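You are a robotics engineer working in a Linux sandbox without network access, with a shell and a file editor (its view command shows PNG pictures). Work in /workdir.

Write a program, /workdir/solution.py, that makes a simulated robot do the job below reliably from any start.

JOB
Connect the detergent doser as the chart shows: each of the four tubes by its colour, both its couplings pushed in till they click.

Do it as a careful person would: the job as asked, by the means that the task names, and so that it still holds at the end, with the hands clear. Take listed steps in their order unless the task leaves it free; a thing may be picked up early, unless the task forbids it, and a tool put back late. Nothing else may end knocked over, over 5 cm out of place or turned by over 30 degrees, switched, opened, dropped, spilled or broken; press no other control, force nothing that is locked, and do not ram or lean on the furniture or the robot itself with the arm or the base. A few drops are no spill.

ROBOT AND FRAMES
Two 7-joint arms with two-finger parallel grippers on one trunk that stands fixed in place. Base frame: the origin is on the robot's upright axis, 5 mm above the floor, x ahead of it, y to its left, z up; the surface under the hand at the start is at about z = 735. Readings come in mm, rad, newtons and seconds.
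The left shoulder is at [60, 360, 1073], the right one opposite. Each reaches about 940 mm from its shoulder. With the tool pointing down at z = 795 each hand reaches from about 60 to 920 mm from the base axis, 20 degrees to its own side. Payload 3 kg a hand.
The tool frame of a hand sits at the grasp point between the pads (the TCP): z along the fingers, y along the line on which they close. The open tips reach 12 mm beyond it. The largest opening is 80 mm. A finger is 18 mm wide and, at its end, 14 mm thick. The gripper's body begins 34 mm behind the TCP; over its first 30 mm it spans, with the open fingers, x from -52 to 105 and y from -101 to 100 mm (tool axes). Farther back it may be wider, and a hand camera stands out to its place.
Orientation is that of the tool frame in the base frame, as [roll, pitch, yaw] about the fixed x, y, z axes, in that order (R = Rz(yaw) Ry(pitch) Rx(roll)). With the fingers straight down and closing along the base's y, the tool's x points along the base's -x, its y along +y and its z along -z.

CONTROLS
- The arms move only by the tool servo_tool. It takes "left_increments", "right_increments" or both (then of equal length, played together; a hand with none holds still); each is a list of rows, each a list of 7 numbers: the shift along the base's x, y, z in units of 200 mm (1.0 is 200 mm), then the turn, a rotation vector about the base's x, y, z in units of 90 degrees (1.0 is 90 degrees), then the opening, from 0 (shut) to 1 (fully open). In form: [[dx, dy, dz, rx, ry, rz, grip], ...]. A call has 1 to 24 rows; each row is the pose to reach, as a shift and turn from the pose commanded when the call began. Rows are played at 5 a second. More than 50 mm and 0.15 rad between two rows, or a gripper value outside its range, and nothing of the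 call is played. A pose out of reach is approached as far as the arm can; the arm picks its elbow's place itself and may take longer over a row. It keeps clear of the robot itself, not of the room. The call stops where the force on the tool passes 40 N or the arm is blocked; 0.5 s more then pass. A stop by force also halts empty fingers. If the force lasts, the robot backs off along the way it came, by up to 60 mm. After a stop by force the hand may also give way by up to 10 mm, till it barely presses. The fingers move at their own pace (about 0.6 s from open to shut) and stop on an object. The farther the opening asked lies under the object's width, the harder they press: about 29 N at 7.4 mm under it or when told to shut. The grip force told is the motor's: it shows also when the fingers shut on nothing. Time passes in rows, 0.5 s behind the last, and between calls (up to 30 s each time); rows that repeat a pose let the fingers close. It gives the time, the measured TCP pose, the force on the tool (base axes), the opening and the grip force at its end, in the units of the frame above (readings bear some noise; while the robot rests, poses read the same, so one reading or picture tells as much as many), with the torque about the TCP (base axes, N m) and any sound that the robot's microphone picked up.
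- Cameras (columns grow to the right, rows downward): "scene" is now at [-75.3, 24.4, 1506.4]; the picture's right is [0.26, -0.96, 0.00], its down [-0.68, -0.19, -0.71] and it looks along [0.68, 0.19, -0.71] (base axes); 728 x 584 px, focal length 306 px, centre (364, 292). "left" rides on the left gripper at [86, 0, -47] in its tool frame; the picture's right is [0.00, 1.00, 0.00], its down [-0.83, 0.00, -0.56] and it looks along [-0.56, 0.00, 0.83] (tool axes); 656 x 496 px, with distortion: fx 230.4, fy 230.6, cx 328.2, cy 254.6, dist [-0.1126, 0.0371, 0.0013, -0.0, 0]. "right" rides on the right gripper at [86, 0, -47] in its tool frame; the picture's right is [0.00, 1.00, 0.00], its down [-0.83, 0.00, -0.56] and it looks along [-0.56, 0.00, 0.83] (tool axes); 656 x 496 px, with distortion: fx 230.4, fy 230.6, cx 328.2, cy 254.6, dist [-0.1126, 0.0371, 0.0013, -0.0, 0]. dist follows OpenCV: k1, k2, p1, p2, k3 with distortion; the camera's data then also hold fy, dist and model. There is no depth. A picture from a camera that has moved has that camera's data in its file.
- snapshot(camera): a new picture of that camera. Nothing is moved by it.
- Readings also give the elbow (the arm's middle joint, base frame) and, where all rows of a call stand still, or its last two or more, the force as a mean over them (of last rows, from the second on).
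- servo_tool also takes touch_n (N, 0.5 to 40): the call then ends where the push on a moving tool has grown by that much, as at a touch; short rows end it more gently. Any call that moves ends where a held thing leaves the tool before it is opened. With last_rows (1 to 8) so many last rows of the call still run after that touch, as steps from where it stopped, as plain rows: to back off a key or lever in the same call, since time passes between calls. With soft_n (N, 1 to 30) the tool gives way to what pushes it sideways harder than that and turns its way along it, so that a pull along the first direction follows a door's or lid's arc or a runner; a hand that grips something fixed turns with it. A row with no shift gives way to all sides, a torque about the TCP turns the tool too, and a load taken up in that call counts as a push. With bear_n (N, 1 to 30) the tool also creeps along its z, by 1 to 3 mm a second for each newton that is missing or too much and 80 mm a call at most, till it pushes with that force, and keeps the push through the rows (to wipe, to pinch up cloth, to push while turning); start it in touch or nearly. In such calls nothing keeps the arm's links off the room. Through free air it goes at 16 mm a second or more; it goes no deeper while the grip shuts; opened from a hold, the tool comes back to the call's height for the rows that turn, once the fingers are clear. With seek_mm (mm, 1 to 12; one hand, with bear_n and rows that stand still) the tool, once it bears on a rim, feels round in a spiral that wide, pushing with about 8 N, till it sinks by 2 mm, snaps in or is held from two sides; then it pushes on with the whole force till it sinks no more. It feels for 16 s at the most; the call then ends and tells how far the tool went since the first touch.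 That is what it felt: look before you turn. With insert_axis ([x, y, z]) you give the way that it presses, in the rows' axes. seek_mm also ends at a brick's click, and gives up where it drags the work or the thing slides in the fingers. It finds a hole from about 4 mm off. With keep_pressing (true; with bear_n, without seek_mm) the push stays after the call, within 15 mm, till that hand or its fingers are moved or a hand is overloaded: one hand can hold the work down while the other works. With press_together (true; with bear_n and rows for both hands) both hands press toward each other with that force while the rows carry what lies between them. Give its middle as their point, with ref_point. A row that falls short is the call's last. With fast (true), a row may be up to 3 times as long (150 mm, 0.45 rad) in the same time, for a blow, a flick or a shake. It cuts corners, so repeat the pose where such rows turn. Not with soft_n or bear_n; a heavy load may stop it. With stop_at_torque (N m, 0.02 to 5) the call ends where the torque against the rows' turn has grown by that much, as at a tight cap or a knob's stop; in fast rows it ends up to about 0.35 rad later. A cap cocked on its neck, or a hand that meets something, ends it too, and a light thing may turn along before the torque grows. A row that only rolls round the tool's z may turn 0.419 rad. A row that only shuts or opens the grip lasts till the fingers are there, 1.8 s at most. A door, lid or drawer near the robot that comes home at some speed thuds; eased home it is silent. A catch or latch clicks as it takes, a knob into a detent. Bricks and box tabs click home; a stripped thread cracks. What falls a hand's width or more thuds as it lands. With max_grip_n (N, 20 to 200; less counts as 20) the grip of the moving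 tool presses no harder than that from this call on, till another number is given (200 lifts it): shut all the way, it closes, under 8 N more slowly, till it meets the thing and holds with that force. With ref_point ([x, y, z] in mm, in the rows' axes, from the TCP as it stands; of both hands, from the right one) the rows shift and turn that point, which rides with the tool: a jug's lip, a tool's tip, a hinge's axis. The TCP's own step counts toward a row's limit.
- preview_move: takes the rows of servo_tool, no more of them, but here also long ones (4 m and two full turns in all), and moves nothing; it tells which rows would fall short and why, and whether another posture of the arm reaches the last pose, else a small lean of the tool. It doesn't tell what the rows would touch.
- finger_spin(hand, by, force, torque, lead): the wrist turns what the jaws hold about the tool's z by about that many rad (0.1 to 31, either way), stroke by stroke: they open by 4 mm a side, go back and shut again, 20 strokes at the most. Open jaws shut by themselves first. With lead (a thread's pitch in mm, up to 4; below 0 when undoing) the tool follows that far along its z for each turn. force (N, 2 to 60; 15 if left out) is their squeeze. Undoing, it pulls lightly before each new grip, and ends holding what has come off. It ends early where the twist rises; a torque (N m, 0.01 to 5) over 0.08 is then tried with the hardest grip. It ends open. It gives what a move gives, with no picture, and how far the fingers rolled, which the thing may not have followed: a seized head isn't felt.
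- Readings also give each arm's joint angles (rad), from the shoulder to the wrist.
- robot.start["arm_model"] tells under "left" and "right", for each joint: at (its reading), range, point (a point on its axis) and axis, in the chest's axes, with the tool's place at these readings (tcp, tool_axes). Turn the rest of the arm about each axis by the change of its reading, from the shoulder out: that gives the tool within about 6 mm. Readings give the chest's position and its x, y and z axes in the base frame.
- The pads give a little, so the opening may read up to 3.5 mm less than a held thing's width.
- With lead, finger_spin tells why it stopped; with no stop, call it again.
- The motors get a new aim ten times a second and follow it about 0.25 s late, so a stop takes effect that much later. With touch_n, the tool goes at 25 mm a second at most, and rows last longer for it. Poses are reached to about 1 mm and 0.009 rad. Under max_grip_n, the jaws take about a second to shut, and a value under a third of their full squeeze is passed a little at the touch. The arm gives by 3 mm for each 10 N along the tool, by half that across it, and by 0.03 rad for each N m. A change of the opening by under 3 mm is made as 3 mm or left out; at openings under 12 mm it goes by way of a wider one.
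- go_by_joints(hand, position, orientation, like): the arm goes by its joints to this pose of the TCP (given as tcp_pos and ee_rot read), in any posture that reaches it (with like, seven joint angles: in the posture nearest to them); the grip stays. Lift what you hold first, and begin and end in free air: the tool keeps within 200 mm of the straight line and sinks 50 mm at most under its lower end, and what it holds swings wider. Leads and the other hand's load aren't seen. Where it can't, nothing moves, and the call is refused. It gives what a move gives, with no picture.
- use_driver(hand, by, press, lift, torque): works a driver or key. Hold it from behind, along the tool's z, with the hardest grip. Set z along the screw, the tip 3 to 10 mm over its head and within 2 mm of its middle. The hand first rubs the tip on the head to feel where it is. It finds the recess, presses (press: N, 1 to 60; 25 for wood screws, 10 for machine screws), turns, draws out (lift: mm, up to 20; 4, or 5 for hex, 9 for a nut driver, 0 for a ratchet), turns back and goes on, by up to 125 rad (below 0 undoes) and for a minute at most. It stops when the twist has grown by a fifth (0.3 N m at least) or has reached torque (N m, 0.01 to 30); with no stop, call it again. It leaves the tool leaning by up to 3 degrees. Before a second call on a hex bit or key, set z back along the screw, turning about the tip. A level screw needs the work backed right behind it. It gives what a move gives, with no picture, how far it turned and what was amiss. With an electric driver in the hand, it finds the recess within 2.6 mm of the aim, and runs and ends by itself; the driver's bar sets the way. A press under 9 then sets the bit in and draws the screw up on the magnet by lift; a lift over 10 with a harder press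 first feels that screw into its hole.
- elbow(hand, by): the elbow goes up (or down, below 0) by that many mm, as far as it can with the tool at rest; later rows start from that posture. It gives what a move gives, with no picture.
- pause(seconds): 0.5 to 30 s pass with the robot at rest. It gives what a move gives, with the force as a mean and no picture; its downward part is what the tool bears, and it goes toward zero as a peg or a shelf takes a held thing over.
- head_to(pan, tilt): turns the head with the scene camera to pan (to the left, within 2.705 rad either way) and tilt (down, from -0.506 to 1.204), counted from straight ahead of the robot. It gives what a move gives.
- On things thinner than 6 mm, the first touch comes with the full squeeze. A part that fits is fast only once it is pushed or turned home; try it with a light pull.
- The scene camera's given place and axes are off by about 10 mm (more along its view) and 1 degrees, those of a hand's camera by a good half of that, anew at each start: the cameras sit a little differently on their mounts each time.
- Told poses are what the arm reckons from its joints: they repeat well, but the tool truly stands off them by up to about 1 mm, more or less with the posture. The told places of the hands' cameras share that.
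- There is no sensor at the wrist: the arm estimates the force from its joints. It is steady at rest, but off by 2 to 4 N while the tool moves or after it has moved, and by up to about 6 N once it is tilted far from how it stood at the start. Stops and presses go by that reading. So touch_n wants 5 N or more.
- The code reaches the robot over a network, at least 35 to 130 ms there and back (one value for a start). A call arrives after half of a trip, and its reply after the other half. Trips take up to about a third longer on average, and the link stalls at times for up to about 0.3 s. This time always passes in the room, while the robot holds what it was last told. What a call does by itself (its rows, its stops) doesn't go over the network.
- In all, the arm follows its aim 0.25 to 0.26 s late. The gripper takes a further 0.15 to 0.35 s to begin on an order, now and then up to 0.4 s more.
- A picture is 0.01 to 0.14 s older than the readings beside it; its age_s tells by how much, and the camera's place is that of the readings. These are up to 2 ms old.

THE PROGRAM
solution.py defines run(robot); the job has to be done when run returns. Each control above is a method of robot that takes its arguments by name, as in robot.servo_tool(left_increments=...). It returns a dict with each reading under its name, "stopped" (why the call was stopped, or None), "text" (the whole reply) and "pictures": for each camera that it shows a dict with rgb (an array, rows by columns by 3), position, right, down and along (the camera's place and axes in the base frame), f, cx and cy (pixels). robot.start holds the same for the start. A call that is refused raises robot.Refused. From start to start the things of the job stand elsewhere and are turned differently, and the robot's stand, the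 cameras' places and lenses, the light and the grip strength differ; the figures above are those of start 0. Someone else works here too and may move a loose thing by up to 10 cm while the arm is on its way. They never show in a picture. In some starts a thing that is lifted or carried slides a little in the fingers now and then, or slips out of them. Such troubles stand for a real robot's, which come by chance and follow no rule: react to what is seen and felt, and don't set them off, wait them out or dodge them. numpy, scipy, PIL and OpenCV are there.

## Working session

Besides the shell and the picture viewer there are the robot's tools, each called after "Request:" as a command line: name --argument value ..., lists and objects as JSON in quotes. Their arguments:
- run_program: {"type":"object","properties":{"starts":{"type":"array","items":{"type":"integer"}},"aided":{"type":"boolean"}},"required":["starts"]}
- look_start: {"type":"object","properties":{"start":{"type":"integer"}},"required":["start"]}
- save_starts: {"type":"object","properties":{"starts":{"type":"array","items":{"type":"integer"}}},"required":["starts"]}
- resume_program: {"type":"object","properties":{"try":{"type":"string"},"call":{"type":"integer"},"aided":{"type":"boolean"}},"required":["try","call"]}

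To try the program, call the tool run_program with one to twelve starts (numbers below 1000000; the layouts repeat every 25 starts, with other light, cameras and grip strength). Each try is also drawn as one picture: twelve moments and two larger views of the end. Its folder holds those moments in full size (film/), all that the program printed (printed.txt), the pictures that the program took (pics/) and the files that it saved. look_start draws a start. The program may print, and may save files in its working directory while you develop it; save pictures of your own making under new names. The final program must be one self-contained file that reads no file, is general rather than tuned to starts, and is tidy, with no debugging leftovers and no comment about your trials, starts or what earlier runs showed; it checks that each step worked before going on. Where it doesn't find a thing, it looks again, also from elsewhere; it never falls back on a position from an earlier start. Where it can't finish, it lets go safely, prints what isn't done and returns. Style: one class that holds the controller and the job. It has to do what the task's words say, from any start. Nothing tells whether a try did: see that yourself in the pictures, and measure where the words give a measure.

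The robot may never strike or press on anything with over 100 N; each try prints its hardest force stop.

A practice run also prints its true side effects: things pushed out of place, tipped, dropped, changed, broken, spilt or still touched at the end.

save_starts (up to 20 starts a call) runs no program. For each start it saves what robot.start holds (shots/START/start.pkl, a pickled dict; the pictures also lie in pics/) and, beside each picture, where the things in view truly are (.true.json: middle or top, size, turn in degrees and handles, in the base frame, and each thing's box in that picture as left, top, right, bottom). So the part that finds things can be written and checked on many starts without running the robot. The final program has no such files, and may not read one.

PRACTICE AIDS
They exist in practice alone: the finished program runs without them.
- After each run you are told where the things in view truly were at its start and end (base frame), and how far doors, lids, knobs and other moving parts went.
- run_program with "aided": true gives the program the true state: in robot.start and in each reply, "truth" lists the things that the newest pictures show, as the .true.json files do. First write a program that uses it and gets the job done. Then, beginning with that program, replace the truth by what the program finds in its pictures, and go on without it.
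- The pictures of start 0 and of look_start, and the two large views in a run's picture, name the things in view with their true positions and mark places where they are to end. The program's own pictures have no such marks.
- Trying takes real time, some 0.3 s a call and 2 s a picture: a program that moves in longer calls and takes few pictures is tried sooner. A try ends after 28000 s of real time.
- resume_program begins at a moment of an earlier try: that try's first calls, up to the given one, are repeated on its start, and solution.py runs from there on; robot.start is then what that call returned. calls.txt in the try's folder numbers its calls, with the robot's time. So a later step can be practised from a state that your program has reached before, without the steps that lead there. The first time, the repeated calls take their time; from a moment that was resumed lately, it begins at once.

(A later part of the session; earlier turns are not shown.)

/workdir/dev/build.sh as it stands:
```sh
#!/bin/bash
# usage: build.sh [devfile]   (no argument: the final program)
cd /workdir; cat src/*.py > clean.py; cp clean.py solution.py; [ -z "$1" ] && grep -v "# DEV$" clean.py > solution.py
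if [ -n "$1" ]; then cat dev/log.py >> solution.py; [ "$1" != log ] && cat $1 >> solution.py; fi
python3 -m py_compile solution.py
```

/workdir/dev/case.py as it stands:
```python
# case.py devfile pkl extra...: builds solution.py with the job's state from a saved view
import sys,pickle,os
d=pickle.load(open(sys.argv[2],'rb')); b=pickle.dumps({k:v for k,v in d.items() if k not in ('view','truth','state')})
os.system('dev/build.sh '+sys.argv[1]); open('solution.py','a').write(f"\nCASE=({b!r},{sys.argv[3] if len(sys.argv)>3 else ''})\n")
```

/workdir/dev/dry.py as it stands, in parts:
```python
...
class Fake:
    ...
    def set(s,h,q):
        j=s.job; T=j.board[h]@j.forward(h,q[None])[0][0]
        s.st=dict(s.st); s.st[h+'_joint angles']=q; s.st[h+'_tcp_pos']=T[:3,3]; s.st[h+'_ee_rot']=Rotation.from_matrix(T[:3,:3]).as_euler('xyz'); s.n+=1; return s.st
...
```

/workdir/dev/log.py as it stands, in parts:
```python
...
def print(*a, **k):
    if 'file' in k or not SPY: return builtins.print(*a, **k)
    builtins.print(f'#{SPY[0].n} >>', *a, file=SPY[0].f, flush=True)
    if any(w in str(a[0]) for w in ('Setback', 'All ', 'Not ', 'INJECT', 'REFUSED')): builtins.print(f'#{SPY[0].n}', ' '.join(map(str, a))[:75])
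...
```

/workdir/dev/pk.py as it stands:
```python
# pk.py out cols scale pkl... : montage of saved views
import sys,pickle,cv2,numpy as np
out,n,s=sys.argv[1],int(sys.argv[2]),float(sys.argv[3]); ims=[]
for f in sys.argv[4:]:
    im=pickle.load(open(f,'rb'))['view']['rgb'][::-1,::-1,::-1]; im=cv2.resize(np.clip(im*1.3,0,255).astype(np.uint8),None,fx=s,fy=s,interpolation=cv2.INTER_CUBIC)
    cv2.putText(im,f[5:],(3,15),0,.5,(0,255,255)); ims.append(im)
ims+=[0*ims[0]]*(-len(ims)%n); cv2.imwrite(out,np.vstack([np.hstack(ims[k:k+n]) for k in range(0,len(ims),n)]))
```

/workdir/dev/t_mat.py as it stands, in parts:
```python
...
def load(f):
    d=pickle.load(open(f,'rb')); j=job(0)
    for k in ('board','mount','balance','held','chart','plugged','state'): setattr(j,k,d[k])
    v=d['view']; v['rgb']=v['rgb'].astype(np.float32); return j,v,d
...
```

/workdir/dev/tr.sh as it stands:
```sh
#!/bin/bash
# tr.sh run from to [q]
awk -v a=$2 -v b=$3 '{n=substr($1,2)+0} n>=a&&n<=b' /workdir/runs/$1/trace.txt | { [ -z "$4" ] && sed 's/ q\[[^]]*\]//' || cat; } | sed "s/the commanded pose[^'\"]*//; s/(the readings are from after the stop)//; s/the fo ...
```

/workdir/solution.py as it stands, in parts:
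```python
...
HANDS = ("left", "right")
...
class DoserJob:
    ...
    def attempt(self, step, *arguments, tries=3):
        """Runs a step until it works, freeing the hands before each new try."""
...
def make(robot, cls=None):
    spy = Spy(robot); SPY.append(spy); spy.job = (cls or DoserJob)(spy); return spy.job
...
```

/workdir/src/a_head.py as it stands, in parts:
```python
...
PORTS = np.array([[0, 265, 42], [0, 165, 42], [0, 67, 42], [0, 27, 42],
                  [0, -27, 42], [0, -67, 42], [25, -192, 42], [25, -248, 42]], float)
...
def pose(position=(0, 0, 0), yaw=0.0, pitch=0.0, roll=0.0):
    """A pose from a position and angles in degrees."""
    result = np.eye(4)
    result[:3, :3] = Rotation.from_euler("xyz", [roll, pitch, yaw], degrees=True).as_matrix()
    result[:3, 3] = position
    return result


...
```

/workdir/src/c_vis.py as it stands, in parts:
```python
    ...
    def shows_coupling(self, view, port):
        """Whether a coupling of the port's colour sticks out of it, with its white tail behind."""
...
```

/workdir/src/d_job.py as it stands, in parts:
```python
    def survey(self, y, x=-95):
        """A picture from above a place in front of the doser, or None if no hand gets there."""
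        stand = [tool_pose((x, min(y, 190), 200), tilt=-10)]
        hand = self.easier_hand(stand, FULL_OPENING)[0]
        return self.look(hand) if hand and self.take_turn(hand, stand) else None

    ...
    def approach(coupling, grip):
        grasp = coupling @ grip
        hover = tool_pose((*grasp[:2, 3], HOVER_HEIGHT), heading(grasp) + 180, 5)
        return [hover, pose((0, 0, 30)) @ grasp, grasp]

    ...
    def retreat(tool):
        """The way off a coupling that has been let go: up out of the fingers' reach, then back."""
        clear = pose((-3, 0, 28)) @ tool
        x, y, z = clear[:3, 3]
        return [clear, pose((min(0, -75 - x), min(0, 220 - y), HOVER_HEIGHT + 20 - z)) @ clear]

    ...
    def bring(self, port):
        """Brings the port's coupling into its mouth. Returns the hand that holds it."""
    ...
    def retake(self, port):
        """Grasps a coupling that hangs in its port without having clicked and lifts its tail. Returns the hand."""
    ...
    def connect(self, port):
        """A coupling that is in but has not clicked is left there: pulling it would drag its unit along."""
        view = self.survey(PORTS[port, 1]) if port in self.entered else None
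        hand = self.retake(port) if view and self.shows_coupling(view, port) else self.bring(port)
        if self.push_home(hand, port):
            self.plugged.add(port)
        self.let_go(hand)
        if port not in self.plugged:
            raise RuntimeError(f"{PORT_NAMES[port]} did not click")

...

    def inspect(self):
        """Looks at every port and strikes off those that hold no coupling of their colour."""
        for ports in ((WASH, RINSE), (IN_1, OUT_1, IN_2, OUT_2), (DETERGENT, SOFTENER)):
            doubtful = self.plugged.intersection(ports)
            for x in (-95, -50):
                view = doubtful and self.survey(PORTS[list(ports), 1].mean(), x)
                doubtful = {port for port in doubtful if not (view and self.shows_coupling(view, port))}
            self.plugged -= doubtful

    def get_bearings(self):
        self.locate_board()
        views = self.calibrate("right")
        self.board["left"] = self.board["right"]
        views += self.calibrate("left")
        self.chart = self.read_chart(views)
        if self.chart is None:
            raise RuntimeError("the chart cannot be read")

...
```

```bash
cd /workdir && dev/tr.sh 012_start82 292 304; python3 dev/pk.py /tmp/a.png 2 1.3 runs/012_start60/v394* runs/012_start60/v396* runs/012_start60/v398* runs/012_start60/v402*
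```

```text
#292 snap right bring
#292 >> back face 3.75 4.0
#293 t551.3 servo r p[-27.3 27.1 47.8] F[-11.7 0.1 0.9] gap 15.6/36.1 {'touch_n': 14} 
#294 t552.1 servo r p[-29.7 26.8 47.7] F[-0. 3.2 -1.3] gap 15.6/35.4 {'touch_n': 15} 
#295 t561.7 servo r p[-22.8 26.7 41.5] F[-0.9 2.4 -0.7] gap 15.6/36.0 {'bear_n': 12, 'seek_mm': 6} { in row 2 (right): it sank and bears again, or is held from two sides; ', 'the right tool went since the first touch': [4.5, 0.4, -6.1], 'stopped in r
#295 >> seek -0.5254575553799832 -6.8025597299520015 5.731435079547371 stopped in row 2 (right): it sank and bears again, or is held from two sides; 
#296 t563.6 servo r p[-17.9 27.2 45.1] F[-18.6 -3.7 0.8] gap 15.6/35.8 
#297 t564.8 servo r p[-16.1 26.9 45.3] F[-24.3 -5.9 2.4] gap 15.6/36.1 
#298 t565.7 servo r p[-16. 26.9 45.4] F[-25.5 -6.3 2.9] gap 15.6/35.8 
#299 t566.9 servo r p[-15.7 26.9 44.9] F[-26.9 -7.5 4.9] gap 15.6/36.1 
#300 t568.8 servo r p[-13.4 27. 46.1] F[-0.8 2.1 -1.5] gap 15.6/35.7 { in row 5 (right): passed its limit at 46 N ; ', 'heard': 'snap', '1, the hardest at 46 N', 'stopped in row 5 (right hand)': 'the force on the tool passed its limit at 46 N (the re
#301 t569.6 servo r p[-13.4 27. 46.1] F[ 0.9 2.8 -1.7] gap 15.6/35.7 {'1, the hardest at 46 N'}
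#301 >> PUMP 1 OUT right snap (28, -3, 0, 8.5, 28) [ 2.6 0.5 -0.3]
#302 t571.9 servo r p[-13.4 27. 46.1] F[ 1.2 3.8 -0.7] gap 26.4/0.0 {'1, the hardest at 46 N'}
#303 t573.6 servo r p[-16.1 27.1 73.6] F[ 1.7 1.6 -2.7] gap 26.4/0.1 {'touch_n': 15} {'1, the hardest at 46 N'}
#304 t575.7 servo r p[-75.1 27.1 114.2] F[ 0.6 2.3 -1.9] gap 26.4/0.0 {'1, the hardest at 46 N'}
```

View /tmp/a.png

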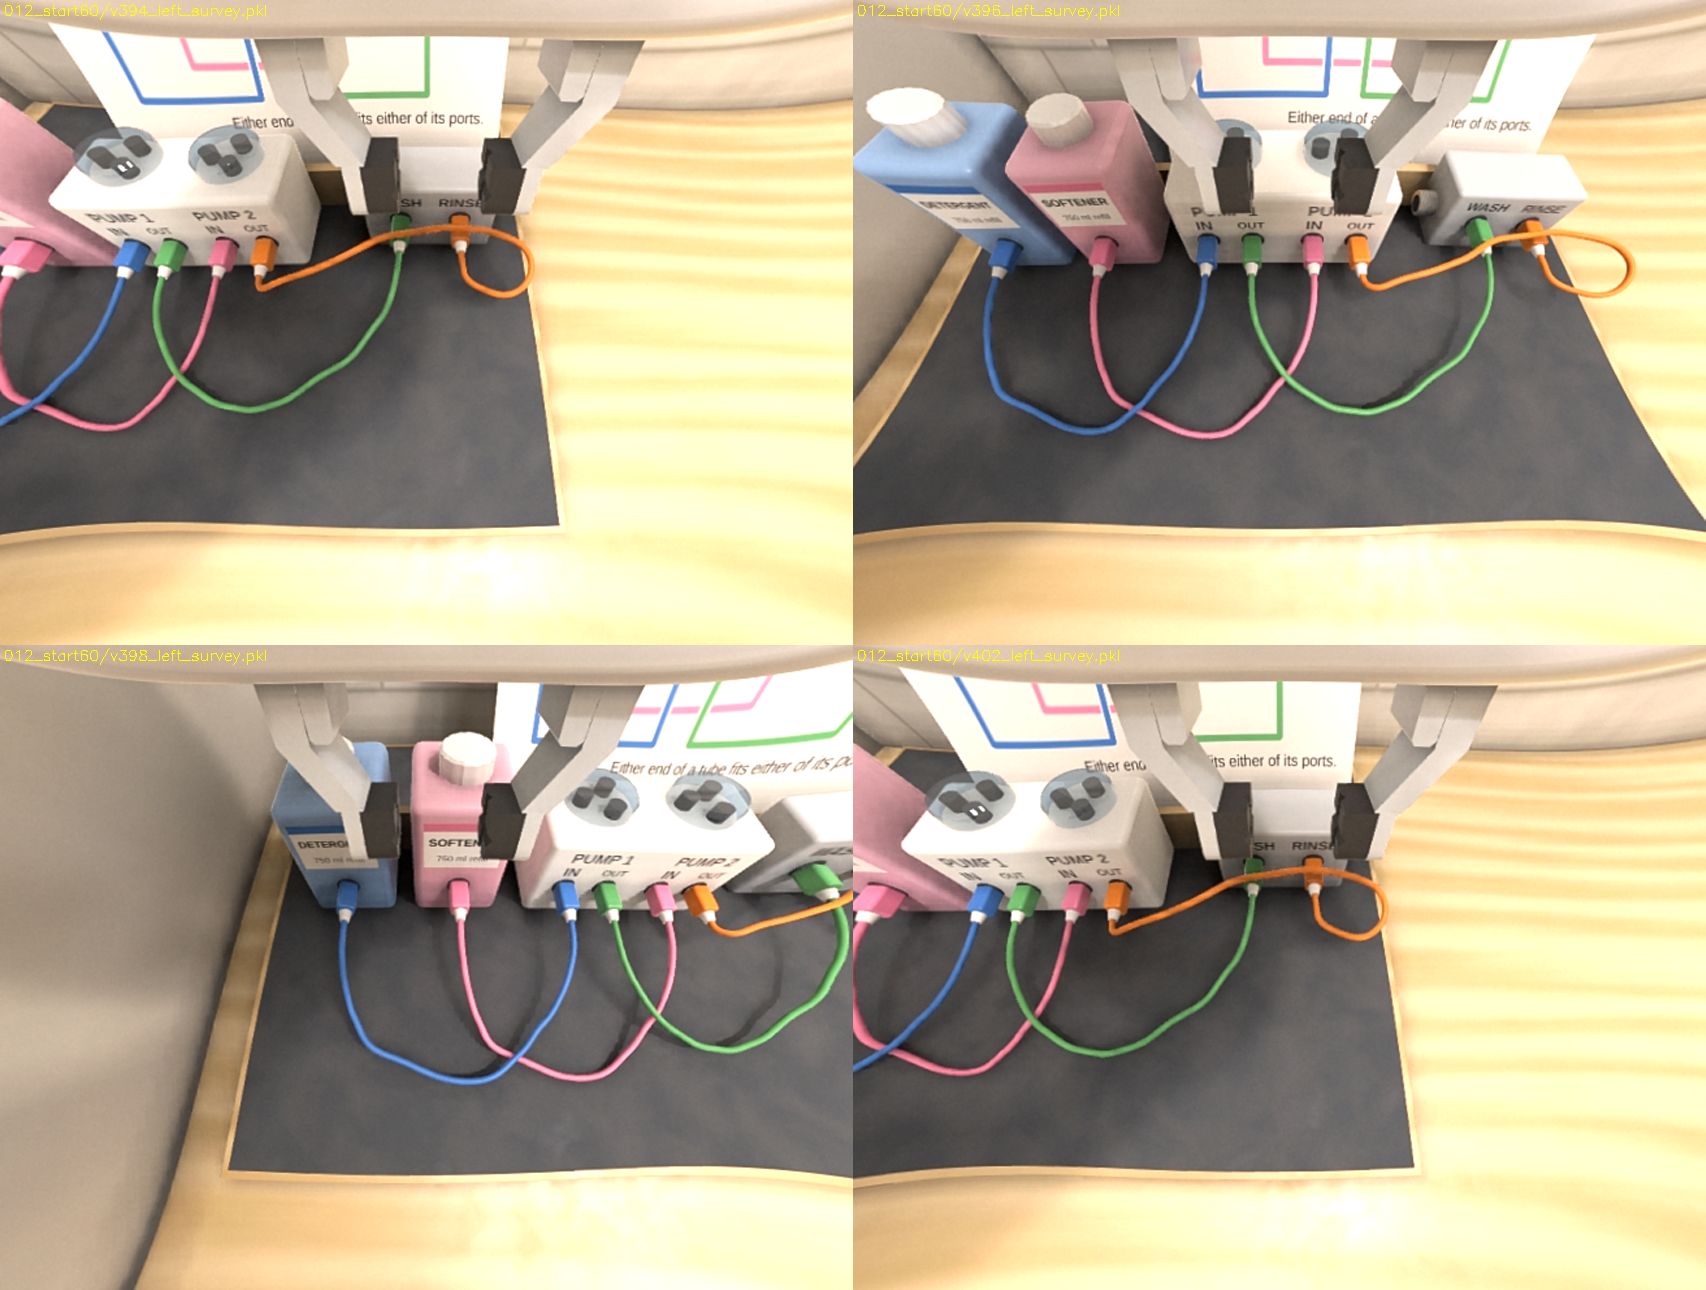

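```bash
cd /workdir && cat dev/t_view.py; sed -n 1,40p dev/t_mat.py; python3 - <<'E'
import pickle
for f in ['012_start58/v073_left_survey','012_start58/v232_left_survey','012_start61/v072_left_survey','012_start77/v072_left_survey']:
    d=pickle.load(open(f'runs/{f}.pkl','rb'))
    print(f,[(t['centre'],t['tilt'],t['foot_top_z']) for t in d['truth'] if t['name']=='blue coupling'])
E
cat runs/012_start77/printed.txt
```

```text
exec(open('dev/t_mat.py').read().split("if __name__")[0])
j,v,d=load(sys.argv[1])
print(j.camera(v)[:3,3], j.balance, j.mat_colour(v), j.mount[v['name']][:3,3])
o=j.fit_coupling
def f(*a):
    r=o(*a); print('   fit',a[1],r[0],np.round(r[1],2).tolist()); return r
j.fit_coupling=f
for c in HUES: print(c,[(f[:3,3],heading(f)) for f in j.loose_couplings(v,c)])
m=j.masks(v)
im=np.stack([m['pink']+m['orange']+m['white'],m['green']+.5*m['orange']+m['white'],m['blue']+m['white']+.6*m['pink']],-1)
cv2.imwrite('pics/a.png',np.hstack([v['rgb'][::-1,::-1,::-1],255*im[::-1,::-1,::-1]]))
import sys,json,pickle,time; sys.path.insert(0,'.')
from clean import *
np.set_printoptions(suppress=True, precision=1, linewidth=200)
class R: pass
def true_board(i):
    t=[t for c in ('scene','left','right') for t in json.load(open(f'shots/{i}/pics/000_{c}.true.json'))['things'] if t['name']=='inlet block'][0]
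    return pose((*t['centre'][:2],t['foot_top_z'][0]),t['yaw']+90)@pose((-55,220,0))
def job(i):
    r=R(); r.start=pickle.load(open(f'shots/{i}/start.pkl','rb')); return DoserJob(r)
def load(f):
    d=pickle.load(open(f,'rb')); j=job(0)
    for k in ('board','mount','balance','held','chart','plugged','state'): setattr(j,k,d[k])
    v=d['view']; v['rgb']=v['rgb'].astype(np.float32); return j,v,d
if __name__=='__main__':
  for i in range(12):
    j=job(i); t=time.time(); j.locate_board(); e=np.linalg.inv(true_board(i))@j.board['left']
    print(i,e[:3,3],round(heading(e),1),round(time.time()-t,1),end=' ')
    b=j.find_mat([j.as_view('scene',j.robot.start['pictures']['scene'])]); print(None if b is None else (np.linalg.inv(true_board(i))@b)[:3,3])
    for h in HANDS:
        v=j.as_view(h,j.robot.start['pictures'][h]); P=j.search_ports(v); s=[(v,k,j.find_ring(v,p)) for k,p in enumerate(P)]; s=[x for x in s if x[2] is not None]
        if len(s)>=4: j.adjust(h,s)
        m=j.mat_colour(v); j.balance[h]=m.mean()/m
        print('   ',h,len(s),j.read_chart([v]) is not None,[(c[0],[(int(f[0,3]),int(f[1,3]),int(heading(f))) for f in j.loose_couplings(v,c)]) for c in HUES],round(time.time()-t,1))
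012_start58/v073_left_survey [([669.0, 373.0, 786.0], 119, [767.0, 805.0]), ([510.0, 37.0, 760.0], 90, [752.0, 768.0])]
012_start58/v232_left_survey [([665.0, 378.0, 776.0], 111, [758.0, 793.0]), ([676.0, 372.0, 795.0], 90, [784.0, 805.0])]
012_start61/v072_left_survey [([773.0, 313.0, 789.0], 119, [770.0, 808.0]), ([562.0, 9.0, 763.0], 90, [755.0, 771.0])]
012_start77/v072_left_survey [([669.0, 467.0, 787.0], 119, [767.0, 806.0]), ([537.0, 121.0, 761.0], 90, [753.0, 769.0])]
#48   INJECT half
#52 Setback: DETERGENT did not click
#66 Setback: the fingers shut to 0.0 mm, which is not a coupling's width
#121 Setback: the coupling's nose did not find DETERGENT
#139 Setback: the blue coupling is out of the fingers' reach
#161 Setback: something lay against the blue coupling
#222   INJECT drop at [ -86.8 -165.2   58.1] -28
#225 Setback: the coupling slipped out of the fingers
#256   INJECT drop at [-105.   160.3   56.8] 0
#259 Setback: the coupling slipped out of the fingers
#294   INJECT drop at [-94.9 148.2  57.2] 0
#297 Setback: the coupling slipped out of the fingers
#349   INJECT drop at [-151.1 -341.9   58.3] -34
#352 Setback: the coupling slipped out of the fingers
#386 Setback: something lay against the green coupling
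#407 Setback: the green coupling sits askew in the fingers
#442   INJECT half
#446 Setback: WASH did not click
#470 All eight couplings clicked in as the chart shows.
```

```bash
cd /workdir && for f in 012_start58/v073_left_survey 012_start58/v232_left_survey 012_start58/v234_left_survey 012_start61/v072_left_survey 012_start77/v072_left_survey; do echo $f; python3 dev/t_view.py runs/$f.pkl; done
```

```text
012_start58/v073_left_survey
[-175.   189.5  253.8] {'left': array([0.9, 1. , 1.1], dtype=float32), 'right': array([0.9, 1. , 1.1], dtype=float32)} [73.1 72.5 66.2] [ 0.3 -7.5  4.8]
   fit orange 2426.7820896554745 [-110.1, 161.12, 89.28]
   fit orange 1895.2431460203607 [-109.84, 161.62, 270.0]
orange [(array([-110.1,  161.1,    8. ]), 89.28)]
   fit green 3494.696535321884 [-204.02, 161.4, 90.0]
   fit green 2669.307772364747 [-204.26, 162.14, 270.0]
green [(array([-204. ,  161.4,    8. ]), 89.99999999999999)]
   fit blue 2258.1930297190565 [-185.66, -58.39, 87.0]
   fit blue 3293.153871132713 [-185.42, -56.89, 266.22]
   fit blue 858.492997419799 [-10.4, 271.08, 5.5]
   fit blue 800.252687876241 [-5.4, 271.84, 186.28]
blue [(array([-185.4,  -56.9,    8. ]), -93.77999999999999), (array([-10.4, 271.1,   8. ]), 5.5)]
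   fit pink 2358.075842441339 [-63.21, 220.96, 90.0]
   fit pink 1875.5476746666245 [-62.71, 221.46, 270.0]
pink [(array([-63.2, 221. ,   8. ]), 89.99999999999999)]
012_start58/v232_left_survey
[-175.5  -20.2  254.5] {'left': array([0.9, 1. , 1.1], dtype=float32), 'right': array([0.9, 1. , 1.1], dtype=float32)} [68.6 68.2 62.3] [ 0.3 -7.5  4.8]
   fit orange 2680.6420205126515 [-143.11, -77.71, 90.0]
   fit orange 2044.4675587874951 [-142.87, -76.71, 270.0]
orange [(array([-143.1,  -77.7,    8. ]), 89.99999999999999)]
   fit green 4117.756149368687 [-235.01, 158.97, 102.28]
   fit green 2964.0777097449177 [-235.25, 160.21, 281.56]
   fit green 4006.162521463232 [-204.58, -250.62, -90.0]
   fit green 2852.08992602148 [-204.82, -251.62, 91.5]
green [(array([-204.6, -250.6,    8. ]), -89.99999999999999), (array([-235.,  159.,    8.]), 102.27999999999999)]
   fit blue 582.8745485180527 [-160.47, 264.4, 23.28]
   fit blue 457.3634376470006 [-160.47, 263.4, 191.28]
   fit blue 285.3239209018416 [-105.15, 274.11, 11.0]
   fit blue 138.00614241508308 [-105.91, 276.61, 164.78]
blue []
pink []
012_start58/v234_left_survey
[-175.6  169.1  254.4] {'left': array([0.9, 1. , 1.1], dtype=float32), 'right': array([0.9, 1. , 1.1], dtype=float32)} [64.7 64.3 59.2] [ 0.3 -7.5  4.8]
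   fit orange 2204.790829763189 [-142.85, -76.91, 90.0]
   fit orange 1701.9295836052158 [-142.85, -75.41, 270.72]
orange [(array([-142.9,  -76.9,    8. ]), 89.99999999999999)]
   fit green 3920.487892957963 [-234.99, 159.4, 103.0]
   fit green 3013.9493728471916 [-235.23, 159.64, 281.56]
green [(array([-235. ,  159.4,    8. ]), 103.0)]
   fit blue 608.889159225859 [-83.71, 266.29, -167.0]
   fit blue 193.70275951568036 [-83.21, 266.29, 16.0]
   fit blue 611.0479247549316 [-30.38, 274.35, 7.06]
   fit blue 412.20770954226595 [-25.4, 274.35, 190.78]
blue []
pink []
012_start61/v072_left_survey
[-168.   186.6  260. ] {'left': array([0.9, 1. , 1.1], dtype=float32), 'right': array([1. , 1. , 1.1], dtype=float32)} [76.2 73.2 69.9] [-3.   1.4  3. ]
   fit orange 2367.09344679825 [-109.97, 161.11, 89.28]
   fit orange 1857.9818210416008 [-109.97, 162.11, 269.28]
orange [(array([-110. ,  161.1,    8. ]), 89.28)]
   fit green 3282.7730225410314 [-204.26, 161.5, 90.78]
   fit green 2463.7673192208986 [-204.26, 161.74, 269.28]
green [(array([-204.3,  161.5,    8. ]), 90.78)]
   fit blue 2081.992925063847 [-185.89, -57.43, 86.28]
   fit blue 2991.122340430785 [-185.65, -55.93, 266.28]
   fit blue 1161.3756350702606 [-11.11, 271.52, 4.56]
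   fit blue 1090.398369360948 [-6.61, 272.02, 183.84]
blue [(array([-185.6,  -55.9,    8. ]), -93.72000000000004), (array([-11.1, 271.5,   8. ]), 4.56)]
   fit pink 2264.9108390958977 [-63.5, 220.74, 90.0]
   fit pink 1783.9143406908263 [-62.76, 221.48, 270.06]
pink [(array([-63.5, 220.7,   8. ]), 89.99999999999999)]
012_start77/v072_left_survey
[-173.6  189.9  260.5] {'left': array([0.9, 1. , 1.1], dtype=float32), 'right': array([0.9, 1. , 1.1], dtype=float32)} [75.4 68.6 62.9] [ 0.3 -3.4 -0.5]
   fit orange 2323.3310265582613 [-109.77, 160.97, 90.0]
   fit orange 1821.3112293578686 [-109.77, 161.71, 270.0]
orange [(array([-109.8,  161. ,    8. ]), 89.99999999999999)]
   fit green 3533.5375354046 [-204.29, 161.06, 90.72]
   fit green 2708.9458226704505 [-204.05, 161.8, 269.28]
green [(array([-204.3,  161.1,    8. ]), 90.72)]
   fit blue 2180.4715589128205 [-184.56, -57.63, 86.28]
   fit blue 3175.0037258980096 [-184.32, -56.13, 266.28]
   fit blue 1103.6708362319043 [-11.13, 272.26, 3.0]
   fit blue 1025.3141330298968 [-6.63, 272.0, 180.0]
blue [(array([-184.3,  -56.1,    8. ]), -93.72000000000004), (array([-11.1, 272.3,   8. ]), 3.0000000000000004)]
   fit pink 2217.3415749227634 [-62.97, 220.7, 89.22]
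   fit pink 1769.080558861161 [-62.73, 221.2, 269.22]
pink [(array([-63. , 220.7,   8. ]), 89.22)][ WARN:0@1.780] global loadsave.cpp:1063 imwrite_ Unsupported depth image for selected encoder is fallbacked to CV_8U.
[ WARN:0@1.998] global loadsave.cpp:1063 imwrite_ Unsupported depth image for selected encoder is fallbacked to CV_8U.
[ WARN:0@1.713] global loadsave.cpp:1063 imwrite_ Unsupported depth image for selected encoder is fallbacked to CV_8U.
[ WARN:0@1.717] global loadsave.cpp:1063 imwrite_ Unsupported depth image for selected encoder is fallbacked to CV_8U.
[ WARN:0@1.752] global loadsave.cpp:1063 imwrite_ Unsupported depth image for selected encoder is fallbacked to CV_8U.
```

```bash
cd /workdir && python3 - <<'E'
p='src/d_job.py'; s=open(p).read()
def rep(a,b):
    global s
    assert s.count(a)==1,a
    s=s.replace(a,b)
rep("return [hover, pose((0, 0, 30)) @ grasp, grasp]","return [hover, coupling @ pose((0, 0, 30)) @ grip, grasp]")
rep('''        """The way off a coupling that has been let go: up out of the fingers' reach, then back."""
        clear = pose((-3, 0, 28)) @ tool
''','''        """The way off a coupling that has been let go: up along its sides, then back."""
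        clear = pose([-3, 0, 28] - 28 * tool[2, 1] * tool[:3, 1]) @ tool
''')
rep('''        hand = self.retake(port) if view and self.shows_coupling(view, port) else self.bring(port)
''','''        if view and not self.shows_coupling(view, port):
            self.entered.remove(port)
        hand = self.retake(port) if port in self.entered else self.bring(port)
''')
a=s.index("    def inspect(self):"); b=s.index("    def get_bearings")
s=s[:a]+'''    def inspect(self):
        """Looks at the ports, from several sides if need be, and strikes off those that show no coupling."""
        doubtful = set(self.plugged)
        for x, y in itertools.product((-95, -170), (-220, -20, 190)):
            near = [port for port in doubtful if abs(PORTS[port, 1] - y) < 250]
            view = near and self.survey(y, x)
            doubtful -= {port for port in near if view and self.shows_coupling(view, port)}
        self.plugged -= doubtful

'''+s[b:]
open(p,'w').write(s)
E
ls dev; cat dev/dryall.sh; grep -l CASE dev/*.py
```

```text
base.py
build.sh
cal0.py
cal1.py
cam.py
case.py
col.py
dry.py
dryall.sh
inject.py
kin.py
log.py
mont.py
pk.py
summ.py
t1.py
t2.py
t_arr.py
t_hand.py
t_mat.py
t_view.py
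tr.sh
truth.py
wall.py
x0.npy
cd /workdir; export OMP_NUM_THREADS=1; (python3 dev/dry.py 0 1 2 3 4 5 > /tmp/d1.txt 2>&1 & python3 dev/dry.py 6 7 8 9 10 11 > /tmp/d2.txt 2>&1; wait); cat /tmp/d1.txt /tmp/d2.txt | grep -E "==|FAIL|sim|LIMIT|CLEAR|Setback|Not conn|Error" | paste -sd' ' | sed 's/==/\n/g' | cut -c1-400
dev/case.py
dev/t2.py
```

```bash
cd /workdir && cat dev/t2.py; cat > dev/t3.py <<'E'


def run(robot):
    j = make(robot)
    for k, v in pickle.loads(CASE[0]).items(): setattr(j, k, v)
    j.held = {h: None for h in HANDS}
    j.opening = {h: robot.start[h + '_finger_gap'] for h in HANDS}; j.opening = {h: min(80, o) for h, o in j.opening.items()}
    j.entered = set(j.plugged) | {CASE[1]}
    j.attempt(j.connect, CASE[1], tries=8)
    j.attempt(j.inspect); print('All ', j.plugged)
E
python3 dev/case.py dev/t3.py runs/012_start58/v059_left_survey.pkl 0; tail -c 100 solution.py
```

```text
def restore(robot, f):
    j = make(robot); d = pickle.load(open(f, 'rb'))
    for k in ('board', 'mount', 'balance', 'held', 'chart', 'plugged'): setattr(j, k, d[k])
    return j
def run(robot):
    f, hand, port = CASE
    j = make(robot)
    for k, x in pickle.loads(f).items(): setattr(j, k, x)
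    j.opening[hand] = 0
    for beyond, rock in ((3, 0), (7, 0), (7, 3), (7, 6), (7, 9), (7, 12), (7, 0)):
        j.move(hand, [j.seat(port, -beyond) @ pose((21, 0, -0.1 * beyond), pitch=-rock) @ pose((-21, 0, 0)) @ j.held[hand]], step=2, turn=0.03, rest=1)
        print(beyond, rock, j.in_hand(hand)[:3, 3] - j.seat(port)[:3, 3], j.state[hand + '_force'], j.state[hand + '_wrist_torque'], j.sounds)
        if 'snap' in j.sounds: break
    j.move(hand, [j.tcp(hand)]); j.let_go(hand); j.look(hand)
94\x8c\x04pink\x94hB\x8c\x05green\x94hC\x8c\x06orange\x94hDhEt\x94\x8c\x07plugged\x94\x8f\x94u.',0)
```

Request:
resume_program --try "012_start58" --call 55 --aided true

```text
start 58: the program ran to its end; ended at 115 s after 19 calls; force stops 0; side effects: none; picture: runs/013_start58/film.png
truly, at the start (base frame, mm): green tube middle [491.0, 55.0, 756.0]; green coupling middle [483.0, 268.0, 760.0], turned -95.0 degrees; green coupling middle [499.0, -157.0, 760.0], turned -129.0 degrees; blue tube middle [536.0, 117.0, 756.0]; blue coupling middle [528.0, 330.0, 760.0], turned -107.0 degrees; blue coupling middle [544.0, -95.0, 760.0], turned -104.0 degrees; orange tube middle [585.0, 59.0, 756.0]; orange coupling middle [577.0, 271.0, 760.0], turned -93.0 degrees; orange coupling middle [593.0, -153.0, 760.0], turned -113.0 degrees; pink tube middle [630.0, 121.0, 756.0]; pink coupling middle [622.0, 333.0, 760.0], turned -107.0 degrees; pink coupling middle [638.0, -92.0, 760.0], turned -104.0 degrees; detergent canister middle [726.0, 374.0, 823.0], turned -88.0 degrees; softener canister middle [730.0, 275.0, 823.0], turned -88.0 degrees
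truly, at the end (base frame, mm): green tube middle [491.0, 55.0, 756.0]; green coupling middle [483.0, 268.0, 760.0], turned 40.0 degrees; green coupling middle [499.0, -157.0, 760.0], turned 162.0 degrees; blue tube middle [551.0, 239.0, 768.0]; blue coupling middle [676.0, 372.0, 795.0], turned 97.0 degrees; blue coupling middle [511.0, 36.0, 760.0], turned 39.0 degrees; orange tube middle [585.0, 59.0, 756.0]; orange coupling middle [577.0, 271.0, 760.0], turned 6.0 degrees; orange coupling middle [593.0, -153.0, 760.0], turned -167.0 degrees; pink tube middle [630.0, 121.0, 756.0]; pink coupling middle [622.0, 333.0, 760.0], turned 4.0 degrees; pink coupling middle [638.0, -92.0, 760.0], turned -169.0 degrees; softener canister middle [730.0, 275.0, 823.0], turned -88.0 degrees; detergent canister middle [727.0, 374.0, 823.0], turned -88.0 degrees; dosing pump middle [736.0, 110.0, 807.0], turned -88.0 degrees; doser work board middle [724.0, 124.0, 773.0], turned -88.0 degrees
#19 All  {0}
```

Request:
resume_program --try "012_start58" --call 70 --aided true

```text
start 58: the program ran to its end; ended at 231 s after 53 calls; force stops 1, the hardest at 40 N; side effects: none; picture: runs/014_start58/film.png
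truly, at the start (base frame, mm): green tube middle [491.0, 55.0, 756.0]; green coupling middle [483.0, 268.0, 760.0], turned -95.0 degrees; green coupling middle [499.0, -157.0, 760.0], turned -129.0 degrees; blue tube middle [536.0, 117.0, 756.0]; blue coupling middle [528.0, 330.0, 760.0], turned -107.0 degrees; blue coupling middle [544.0, -95.0, 760.0], turned -104.0 degrees; orange tube middle [585.0, 59.0, 756.0]; orange coupling middle [577.0, 271.0, 760.0], turned -93.0 degrees; orange coupling middle [593.0, -153.0, 760.0], turned -113.0 degrees; pink tube middle [630.0, 121.0, 756.0]; pink coupling middle [622.0, 333.0, 760.0], turned -107.0 degrees; pink coupling middle [638.0, -92.0, 760.0], turned -104.0 degrees; detergent canister middle [726.0, 374.0, 823.0], turned -88.0 degrees; softener canister middle [730.0, 275.0, 823.0], turned -88.0 degrees
truly, at the end (base frame, mm): green tube middle [490.0, 55.0, 756.0]; green coupling middle [472.0, 267.0, 760.0], turned 46.0 degrees; green coupling middle [499.0, -157.0, 760.0], turned 170.0 degrees; blue tube middle [552.0, 239.0, 767.0]; blue coupling middle [677.0, 373.0, 794.0], turned 86.0 degrees; blue coupling middle [509.0, 36.0, 760.0], turned 26.0 degrees; orange tube middle [585.0, 59.0, 756.0]; orange coupling middle [577.0, 271.0, 760.0], turned 2.0 degrees; orange coupling middle [593.0, -153.0, 760.0], turned -172.0 degrees; pink tube middle [620.0, 124.0, 756.0]; pink coupling middle [621.0, 335.0, 760.0], turned -49.0 degrees; pink coupling middle [639.0, -87.0, 760.0], turned -170.0 degrees; softener canister middle [730.0, 275.0, 823.0], turned -88.0 degrees; detergent canister middle [727.0, 374.0, 823.0], turned -88.0 degrees; dosing pump middle [736.0, 110.0, 807.0], turned -88.0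 degrees; doser work board middle [724.0, 124.0, 773.0], turned -88.0 degrees
#9 Setback: the blue coupling is out of the fingers' reach
#15 Setback: the blue coupling is out of the fingers' reach
#53 All  {0}
```

```bash
cd /workdir && dev/tr.sh 013_start58 0 20; echo; dev/tr.sh 014_start58 0 53
```

```text
#1 t85.2 go_by r p[-334.1 -575.6 367.9] F[-0.2 0.4 -0.7] gap 80.1/0.1 dq 0.00
#2 t87.1 go_by l p[-77.7 167.9 159.6] F[-0.4 -1.1 -0.6] gap 26.2/0.1 dq 0.05
#3 t88.7 go_by l p[-115. 204.8 217.2] F[-1.1 -1.5 -0.9] gap 26.2/0.1 dq 0.04
#4 t91.1 go_by l p[-95.4 189.8 200.2] F[-0.9 -2.1 -1.1] gap 26.2/0.1 dq 0.03
#5 snap left survey
#6 t93.3 go_by l p[-115.9 204.6 217.6] F[ 0.2 -0.8 -0.9] gap 26.2/0.1 dq 0.13
#7 t95.4 go_by l p[-74.9 220. 115. ] F[0.1 0.1 0.6] gap 26.2/0.1 dq 0.04
#8 t98.8 servo l p[-28.9 252.3 74.1] F[-0.4 1.2 1.1] gap 30.1/0.0 {'touch_n': 15} 
#9 t101.3 servo l p[-28. 263. 47.1] F[-1.1 -0.2 1.2] gap 30.1/0.0 {'touch_n': 9} 
#10 t102.9 servo l p[-28.1 263. 47. ] F[-1.5 -0.6 1.4] gap 16.1/39.1 
#11 snap left retake
#11 >> retake 0.75
#12 t103.9 servo l p[-28.1 263. 47. ] F[-1.5 -0.7 1.4] gap 16.1/38.7 {'touch_n': 15} 
#13 t105.9 servo l p[-21.8 262.9 46.8] F[-16.1 -1.2 3.9] gap 16.1/39.2 {'heard': 'snap'}
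#14 t106.8 servo l p[-21.7 262.8 46.8] F[-1.4 -0.1 1.6] gap 16.1/38.9 
#14 >> DETERGENT left snap (22, 0, 0, 4.5, 17) [-0.2 -0.1 -0.2]
#15 t108.4 servo l p[-21.7 262.9 46.9] F[-1.3 0.7 1.7] gap 26.0/0.1 
#16 t110.1 servo l p[-24.9 252.9 70.3] F[-1.1 1.2 -0.2] gap 26.0/0.1 {'touch_n': 15} 
#17 t112.3 servo l p[-75.7 220.3 114.9] F[ 0.7 -0.3 -0.6] gap 26.0/0.1 
#18 t114.8 go_by l p[-95.8 190.3 200.3] F[-0.6 -1.8 0. ] gap 26.0/0.2 dq 0.02
#19 snap left survey
#19 >> All {0}

#1 t113.6 go_by r p[-334.1 -575.4 367.9] F[ 0.7 -0.1 -0.4] gap 80.1/0.0 dq 0.01
#2 t116.0 go_by l p[-95.5 190.2 200. ] F[ 0.4 -2.4 0.3] gap 29.9/0.1 dq 0.03
#3 snap left survey
#4 t117.4 go_by l p[-94.9 170.6 199.9] F[-0.3 -0.9 0.2] gap 29.9/0.1 dq 0.01
#5 snap left survey
#5 >> blue [-11. 273. 8.] 8 []
#6 t120.7 go_by l p[-80.3 252.3 100.9] F[ 1.1 -0.7 0.7] gap 29.9/0.2 dq 0.05
#7 t122.4 servo l p[-80.2 252.3 101. ] F[ 0.4 -0.6 0.5] gap 0.0/30.3 
#8 t127.0 servo l p[-55.3 254.7 23.2] F[-0.4 0.5 2.7] gap 0.0/30.6 {'touch_n': 10} { in row 10 (left): changed by as much as was asked; 's line, as far along as the tool got", 'stopped in row 10 (left hand)': "the force on the tool changed by as much
#9 t131.0 servo l p[-80.9 251.7 99.1] F[-0.2 -0.3 -1. ] gap 0.0/30.6 {'touch_n': 15} 
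#9 >> Setback: the blue coupling is out of the fingers' reach
#10 t133.5 go_by l p[-94.7 170. 199.8] F[-0.8 -1.8 0.5] gap 0.0/30.2 dq 0.02
#11 snap left survey
#11 >> blue [-11. 275. 8.] 9 []
#12 t136.8 go_by l p[-80.8 253.6 100.5] F[-1. -1.5 0.7] gap 0.0/30.6 dq 0.05
#13 t138.1 servo l p[-80.6 253.5 100.7] F[-1.1 -1.4 0.7] gap 0.0/30.4 
#14 t142.6 servo l p[-54.8 256.5 21. ] F[-0.5 -0.7 1.6] gap 0.0/0.0 {'touch_n': 10} { in row 10 (left): passed its limit at 40 N ; ', '1, the hardest at 40 N', 'stopped in row 10 (left hand)': 'the force on the tool passed its limit at 40 N (the read
#15 t146.8 servo l p[-80.5 253.7 100.1] F[ 1.2 -1.1 -0.1] gap 0.0/0.1 {'touch_n': 15} {'1, the hardest at 40 N'}
#15 >> Setback: the blue coupling is out of the fingers' reach
#16 t149.2 go_by l p[-95.2 170.5 200.2] F[-0.5 -1.4 -2.2] gap 0.0/0.1 {'1, the hardest at 40 N'} dq 0.02
#17 snap left survey
#17 >> blue [-16. 279. 8.] 10 []
#18 t152.0 go_by l p[-27.5 155.5 158.5] F[-1.3 0. -0.2] gap 0.0/0.1 {'1, the hardest at 40 N'} dq 0.04
#19 t153.9 go_by l p[-51.7 273.3 102.6] F[ 0.9 0.2 -1. ] gap 0.0/0.0 {'1, the hardest at 40 N'} dq 0.03
#20 t155.1 servo l p[-51.8 272.9 102.6] F[ 1.2 0.4 -1. ] gap 0.0/0.1 {'1, the hardest at 40 N'}
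#21 t159.5 servo l p[-26.1 272.6 17.4] F[-1.3 -0.5 -0.9] gap 0.0/0.1 {'touch_n': 10} {'1, the hardest at 40 N'}
#22 t167.8 servo l p[-122.5 267. 102.9] F[-1. 0.4 -0.3] gap 0.0/0.0 {'touch_n': 15} {'1, the hardest at 40 N'}
#23 t170.2 go_by l p[-74.6 154.7 155.4] F[ 0.5 1.5 -1.8] gap 0.0/0.0 {'1, the hardest at 40 N'} dq 0.02
#24 t172.3 go_by l p[-94.6 169.8 200. ] F[ 0. -2. 0.] gap 0.0/0.1 {'1, the hardest at 40 N'} dq 0.01
#25 snap left survey
#25 >> blue [-88. 324. 8.] 48 []
#26 t175.7 go_by l p[-136.1 264.6 101. ] F[ 0.1 -1.6 -0.8] gap 0.0/0.0 {'1, the hardest at 40 N'} dq 0.06
#27 t176.9 servo l p[-136. 264.5 101. ] F[ 0.2 -1.5 -0.8] gap 0.0/0.1 {'1, the hardest at 40 N'}
#28 t181.2 servo l p[-111.5 264.8 16. ] F[-0.3 0.8 -0.4] gap 0.0/0.0 {'touch_n': 10} {'1, the hardest at 40 N'}
#29 t186.8 servo l p[-138.6 262.7 100.9] F[-1.1 -1.8 0.1] gap 0.0/0.0 {'touch_n': 15} {'1, the hardest at 40 N'}
#30 t188.7 go_by l p[-107.8 198.3 144.4] F[-1.4 -1.5 -0.1] gap 0.0/0.1 {'1, the hardest at 40 N'} dq 0.02
#31 t190.6 go_by l p[-94.9 170.1 200.4] F[-1.9 -1.4 -0.8] gap 0.0/0.1 {'1, the hardest at 40 N'} dq 0.01
#32 snap left survey
#32 >> blue [-101. 329. 8.] 51 [(0.66, 'left', 16)]
#33 t193.7 go_by l p[-129.3 246.1 208.1] F[-0.8 -0.8 -1.1] gap 0.0/0.1 {'1, the hardest at 40 N'} dq 0.05
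#34 t195.6 go_by l p[-104.3 321.8 95.3] F[-0.6 -0.9 0.8] gap 0.0/0.1 {'1, the hardest at 40 N'} dq 0.05
#35 snap left confirm
#36 t198.6 servo l p[-104.6 321.5 47. ] F[-0.4 -0.9 1. ] gap 29.9/0.0 {'touch_n': 15} {'1, the hardest at 40 N'}
#37 t201.1 servo l p[-104.7 321.9 17.1] F[-0. -0.9 0.8] gap 29.9/0.1 {'touch_n': 9} {'1, the hardest at 40 N'}
#38 t202.5 servo l p[-104.6 322. 17.2] F[-0.4 -0.3 0.9] gap 15.4/38.7 {'1, the hardest at 40 N'}
#39 snap left bring
#40 t211.3 servo l p[-69.3 261.8 59.2] F[-0.2 -0.4 0.2] gap 15.4/38.7 {'touch_n': 15} {'1, the hardest at 40 N'}
#41 t213.1 servo l p[-46.4 261.7 50.3] F[ 0.4 -0.3 -1.4] gap 15.4/39.5 {'touch_n': 15} {'1, the hardest at 40 N'}
#42 snap left bring
#42 >> back face 0.5 0.5
#43 t215.7 servo l p[-30.4 262.4 48.8] F[-9.8 -1.3 -2.2] gap 15.2/39.5 {'touch_n': 14} {'1, the hardest at 40 N'}
#44 t217.7 servo l p[-22.4 262.5 48.8] F[-18. -0.3 -1.4] gap 15.2/39.0 {'1, the hardest at 40 N'}
#45 t218.9 servo l p[-20.9 262.6 49.2] F[-21.7 -0.4 0.8] gap 15.2/39.0 {'heard': 'snap', '1, the hardest at 40 N'}
#46 t219.8 servo l p[-20.8 262.6 49.2] F[-0.4 -0.8 1.1] gap 15.2/38.8 {'1, the hardest at 40 N'}
#46 >> DETERGENT left snap (28, 0, 0, 7.0, 22) [ 0.5 1.1 -1.4]
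#47 t221.2 servo l p[-20.9 262.6 49.2] F[ 0.1 -0.3 0.9] gap 26.2/0.0 {'1, the hardest at 40 N'}
#48 t222.8 servo l p[-23.8 252.7 73.2] F[ 1.4 1. -0.7] gap 26.2/0.0 {'touch_n': 15} {'1, the hardest at 40 N'}
#49 t225.1 servo l p[-75.2 220.2 114.6] F[ 0.5 0.2 -0.3] gap 26.2/0.1 {'1, the hardest at 40 N'}
#50 t227.0 go_by l p[-82.6 168.4 151.4] F[-0. -0.8 -1. ] gap 26.2/0.1 {'1, the hardest at 40 N'} dq 0.05
#51 t228.5 go_by l p[-115. 204.7 217.6] F[-0.9 -1.2 -0.2] gap 26.2/0.1 {'1, the hardest at 40 N'} dq 0.04
#52 t230.9 go_by l p[-95.2 189.8 199.5] F[-0.8 0.3 0.6] gap 26.2/0.0 {'1, the hardest at 40 N'} dq 0.02
#53 snap left survey
#53 >> All {0}
```

```bash
cd /workdir && dev/build.sh && awk 'length>120{print FILENAME":"FNR": "length": "$0}' solution.py; python3 -m pyflakes solution.py 2>&1 | head; python3 - <<'E'
import re,ast
s=open('solution.py').read(); t=ast.parse(s)
names=set()
for n in ast.walk(t):
    if isinstance(n,ast.FunctionDef): names.add(n.name)
    if isinstance(n,ast.Name) and isinstance(n.ctx,ast.Store) and n.id.isupper(): names.add(n.id)
    if isinstance(n,ast.Attribute) and isinstance(n.ctx,ast.Store): names.add(n.attr)
print([n for n in names if len(re.findall(r'\b'+n+r'\b',s))<2])
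for f in ast.walk(t):
    if isinstance(f,ast.FunctionDef):
        st={n.id for n in ast.walk(f) if isinstance(n,ast.Name) and isinstance(n.ctx,ast.Store)}|{a.arg for a in f.args.args}
        ld={n.id for n in ast.walk(f) if isinstance(n,ast.Name) and isinstance(n.ctx,ast.Load)}
        if st-ld-{'_'}: print(f.name,st-ld-{'_'})
print([f.name for f in ast.walk(t) if isinstance(f,ast.FunctionDef) and not ast.get_docstring(f)])
E
wc -l solution.py
```

```text
solution.py:601: 121:             for index in np.argsort([-np.abs(np.clip(eye, part[:, 0].min(), part[:, 0].max()) - eye) for part in parts]):
solution.py:642: 124:             top &= np.linalg.norm(grid - eye - (body - eye) * (eye[2] - BODY_HALF_WIDTH) / (eye[2] - body[2]), axis=-1) > 22
solution.py:1055: 123:         print(f"Not connected: {', '.join(missing)}." if missing else "All eight couplings clicked in as the chart shows.")
python3.13: No module named pyflakes
['__init__']
['transform', 'heading', 'wrap', 'ramp', 'lattice', 'run', '__init__', 'joints', 'measured', 'tcp', 'whole_arm_spheres', 'hand_clearance', 'other', 'must_creep', 'set_fingers', 'as_view', 'look', 'camera', 'project', 'mat_colour', 'locate_board', 'floor', 'lying', 'approach', 'lifted', 'in_hand', 'carry', 'let_go', 'lay_down', 'gap', 'get_bearings', 'run', 'unpack', 'misses', 'rings', 'draw', 'score', 'share', 'whole_path', 'cost']
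1059 solution.py
```

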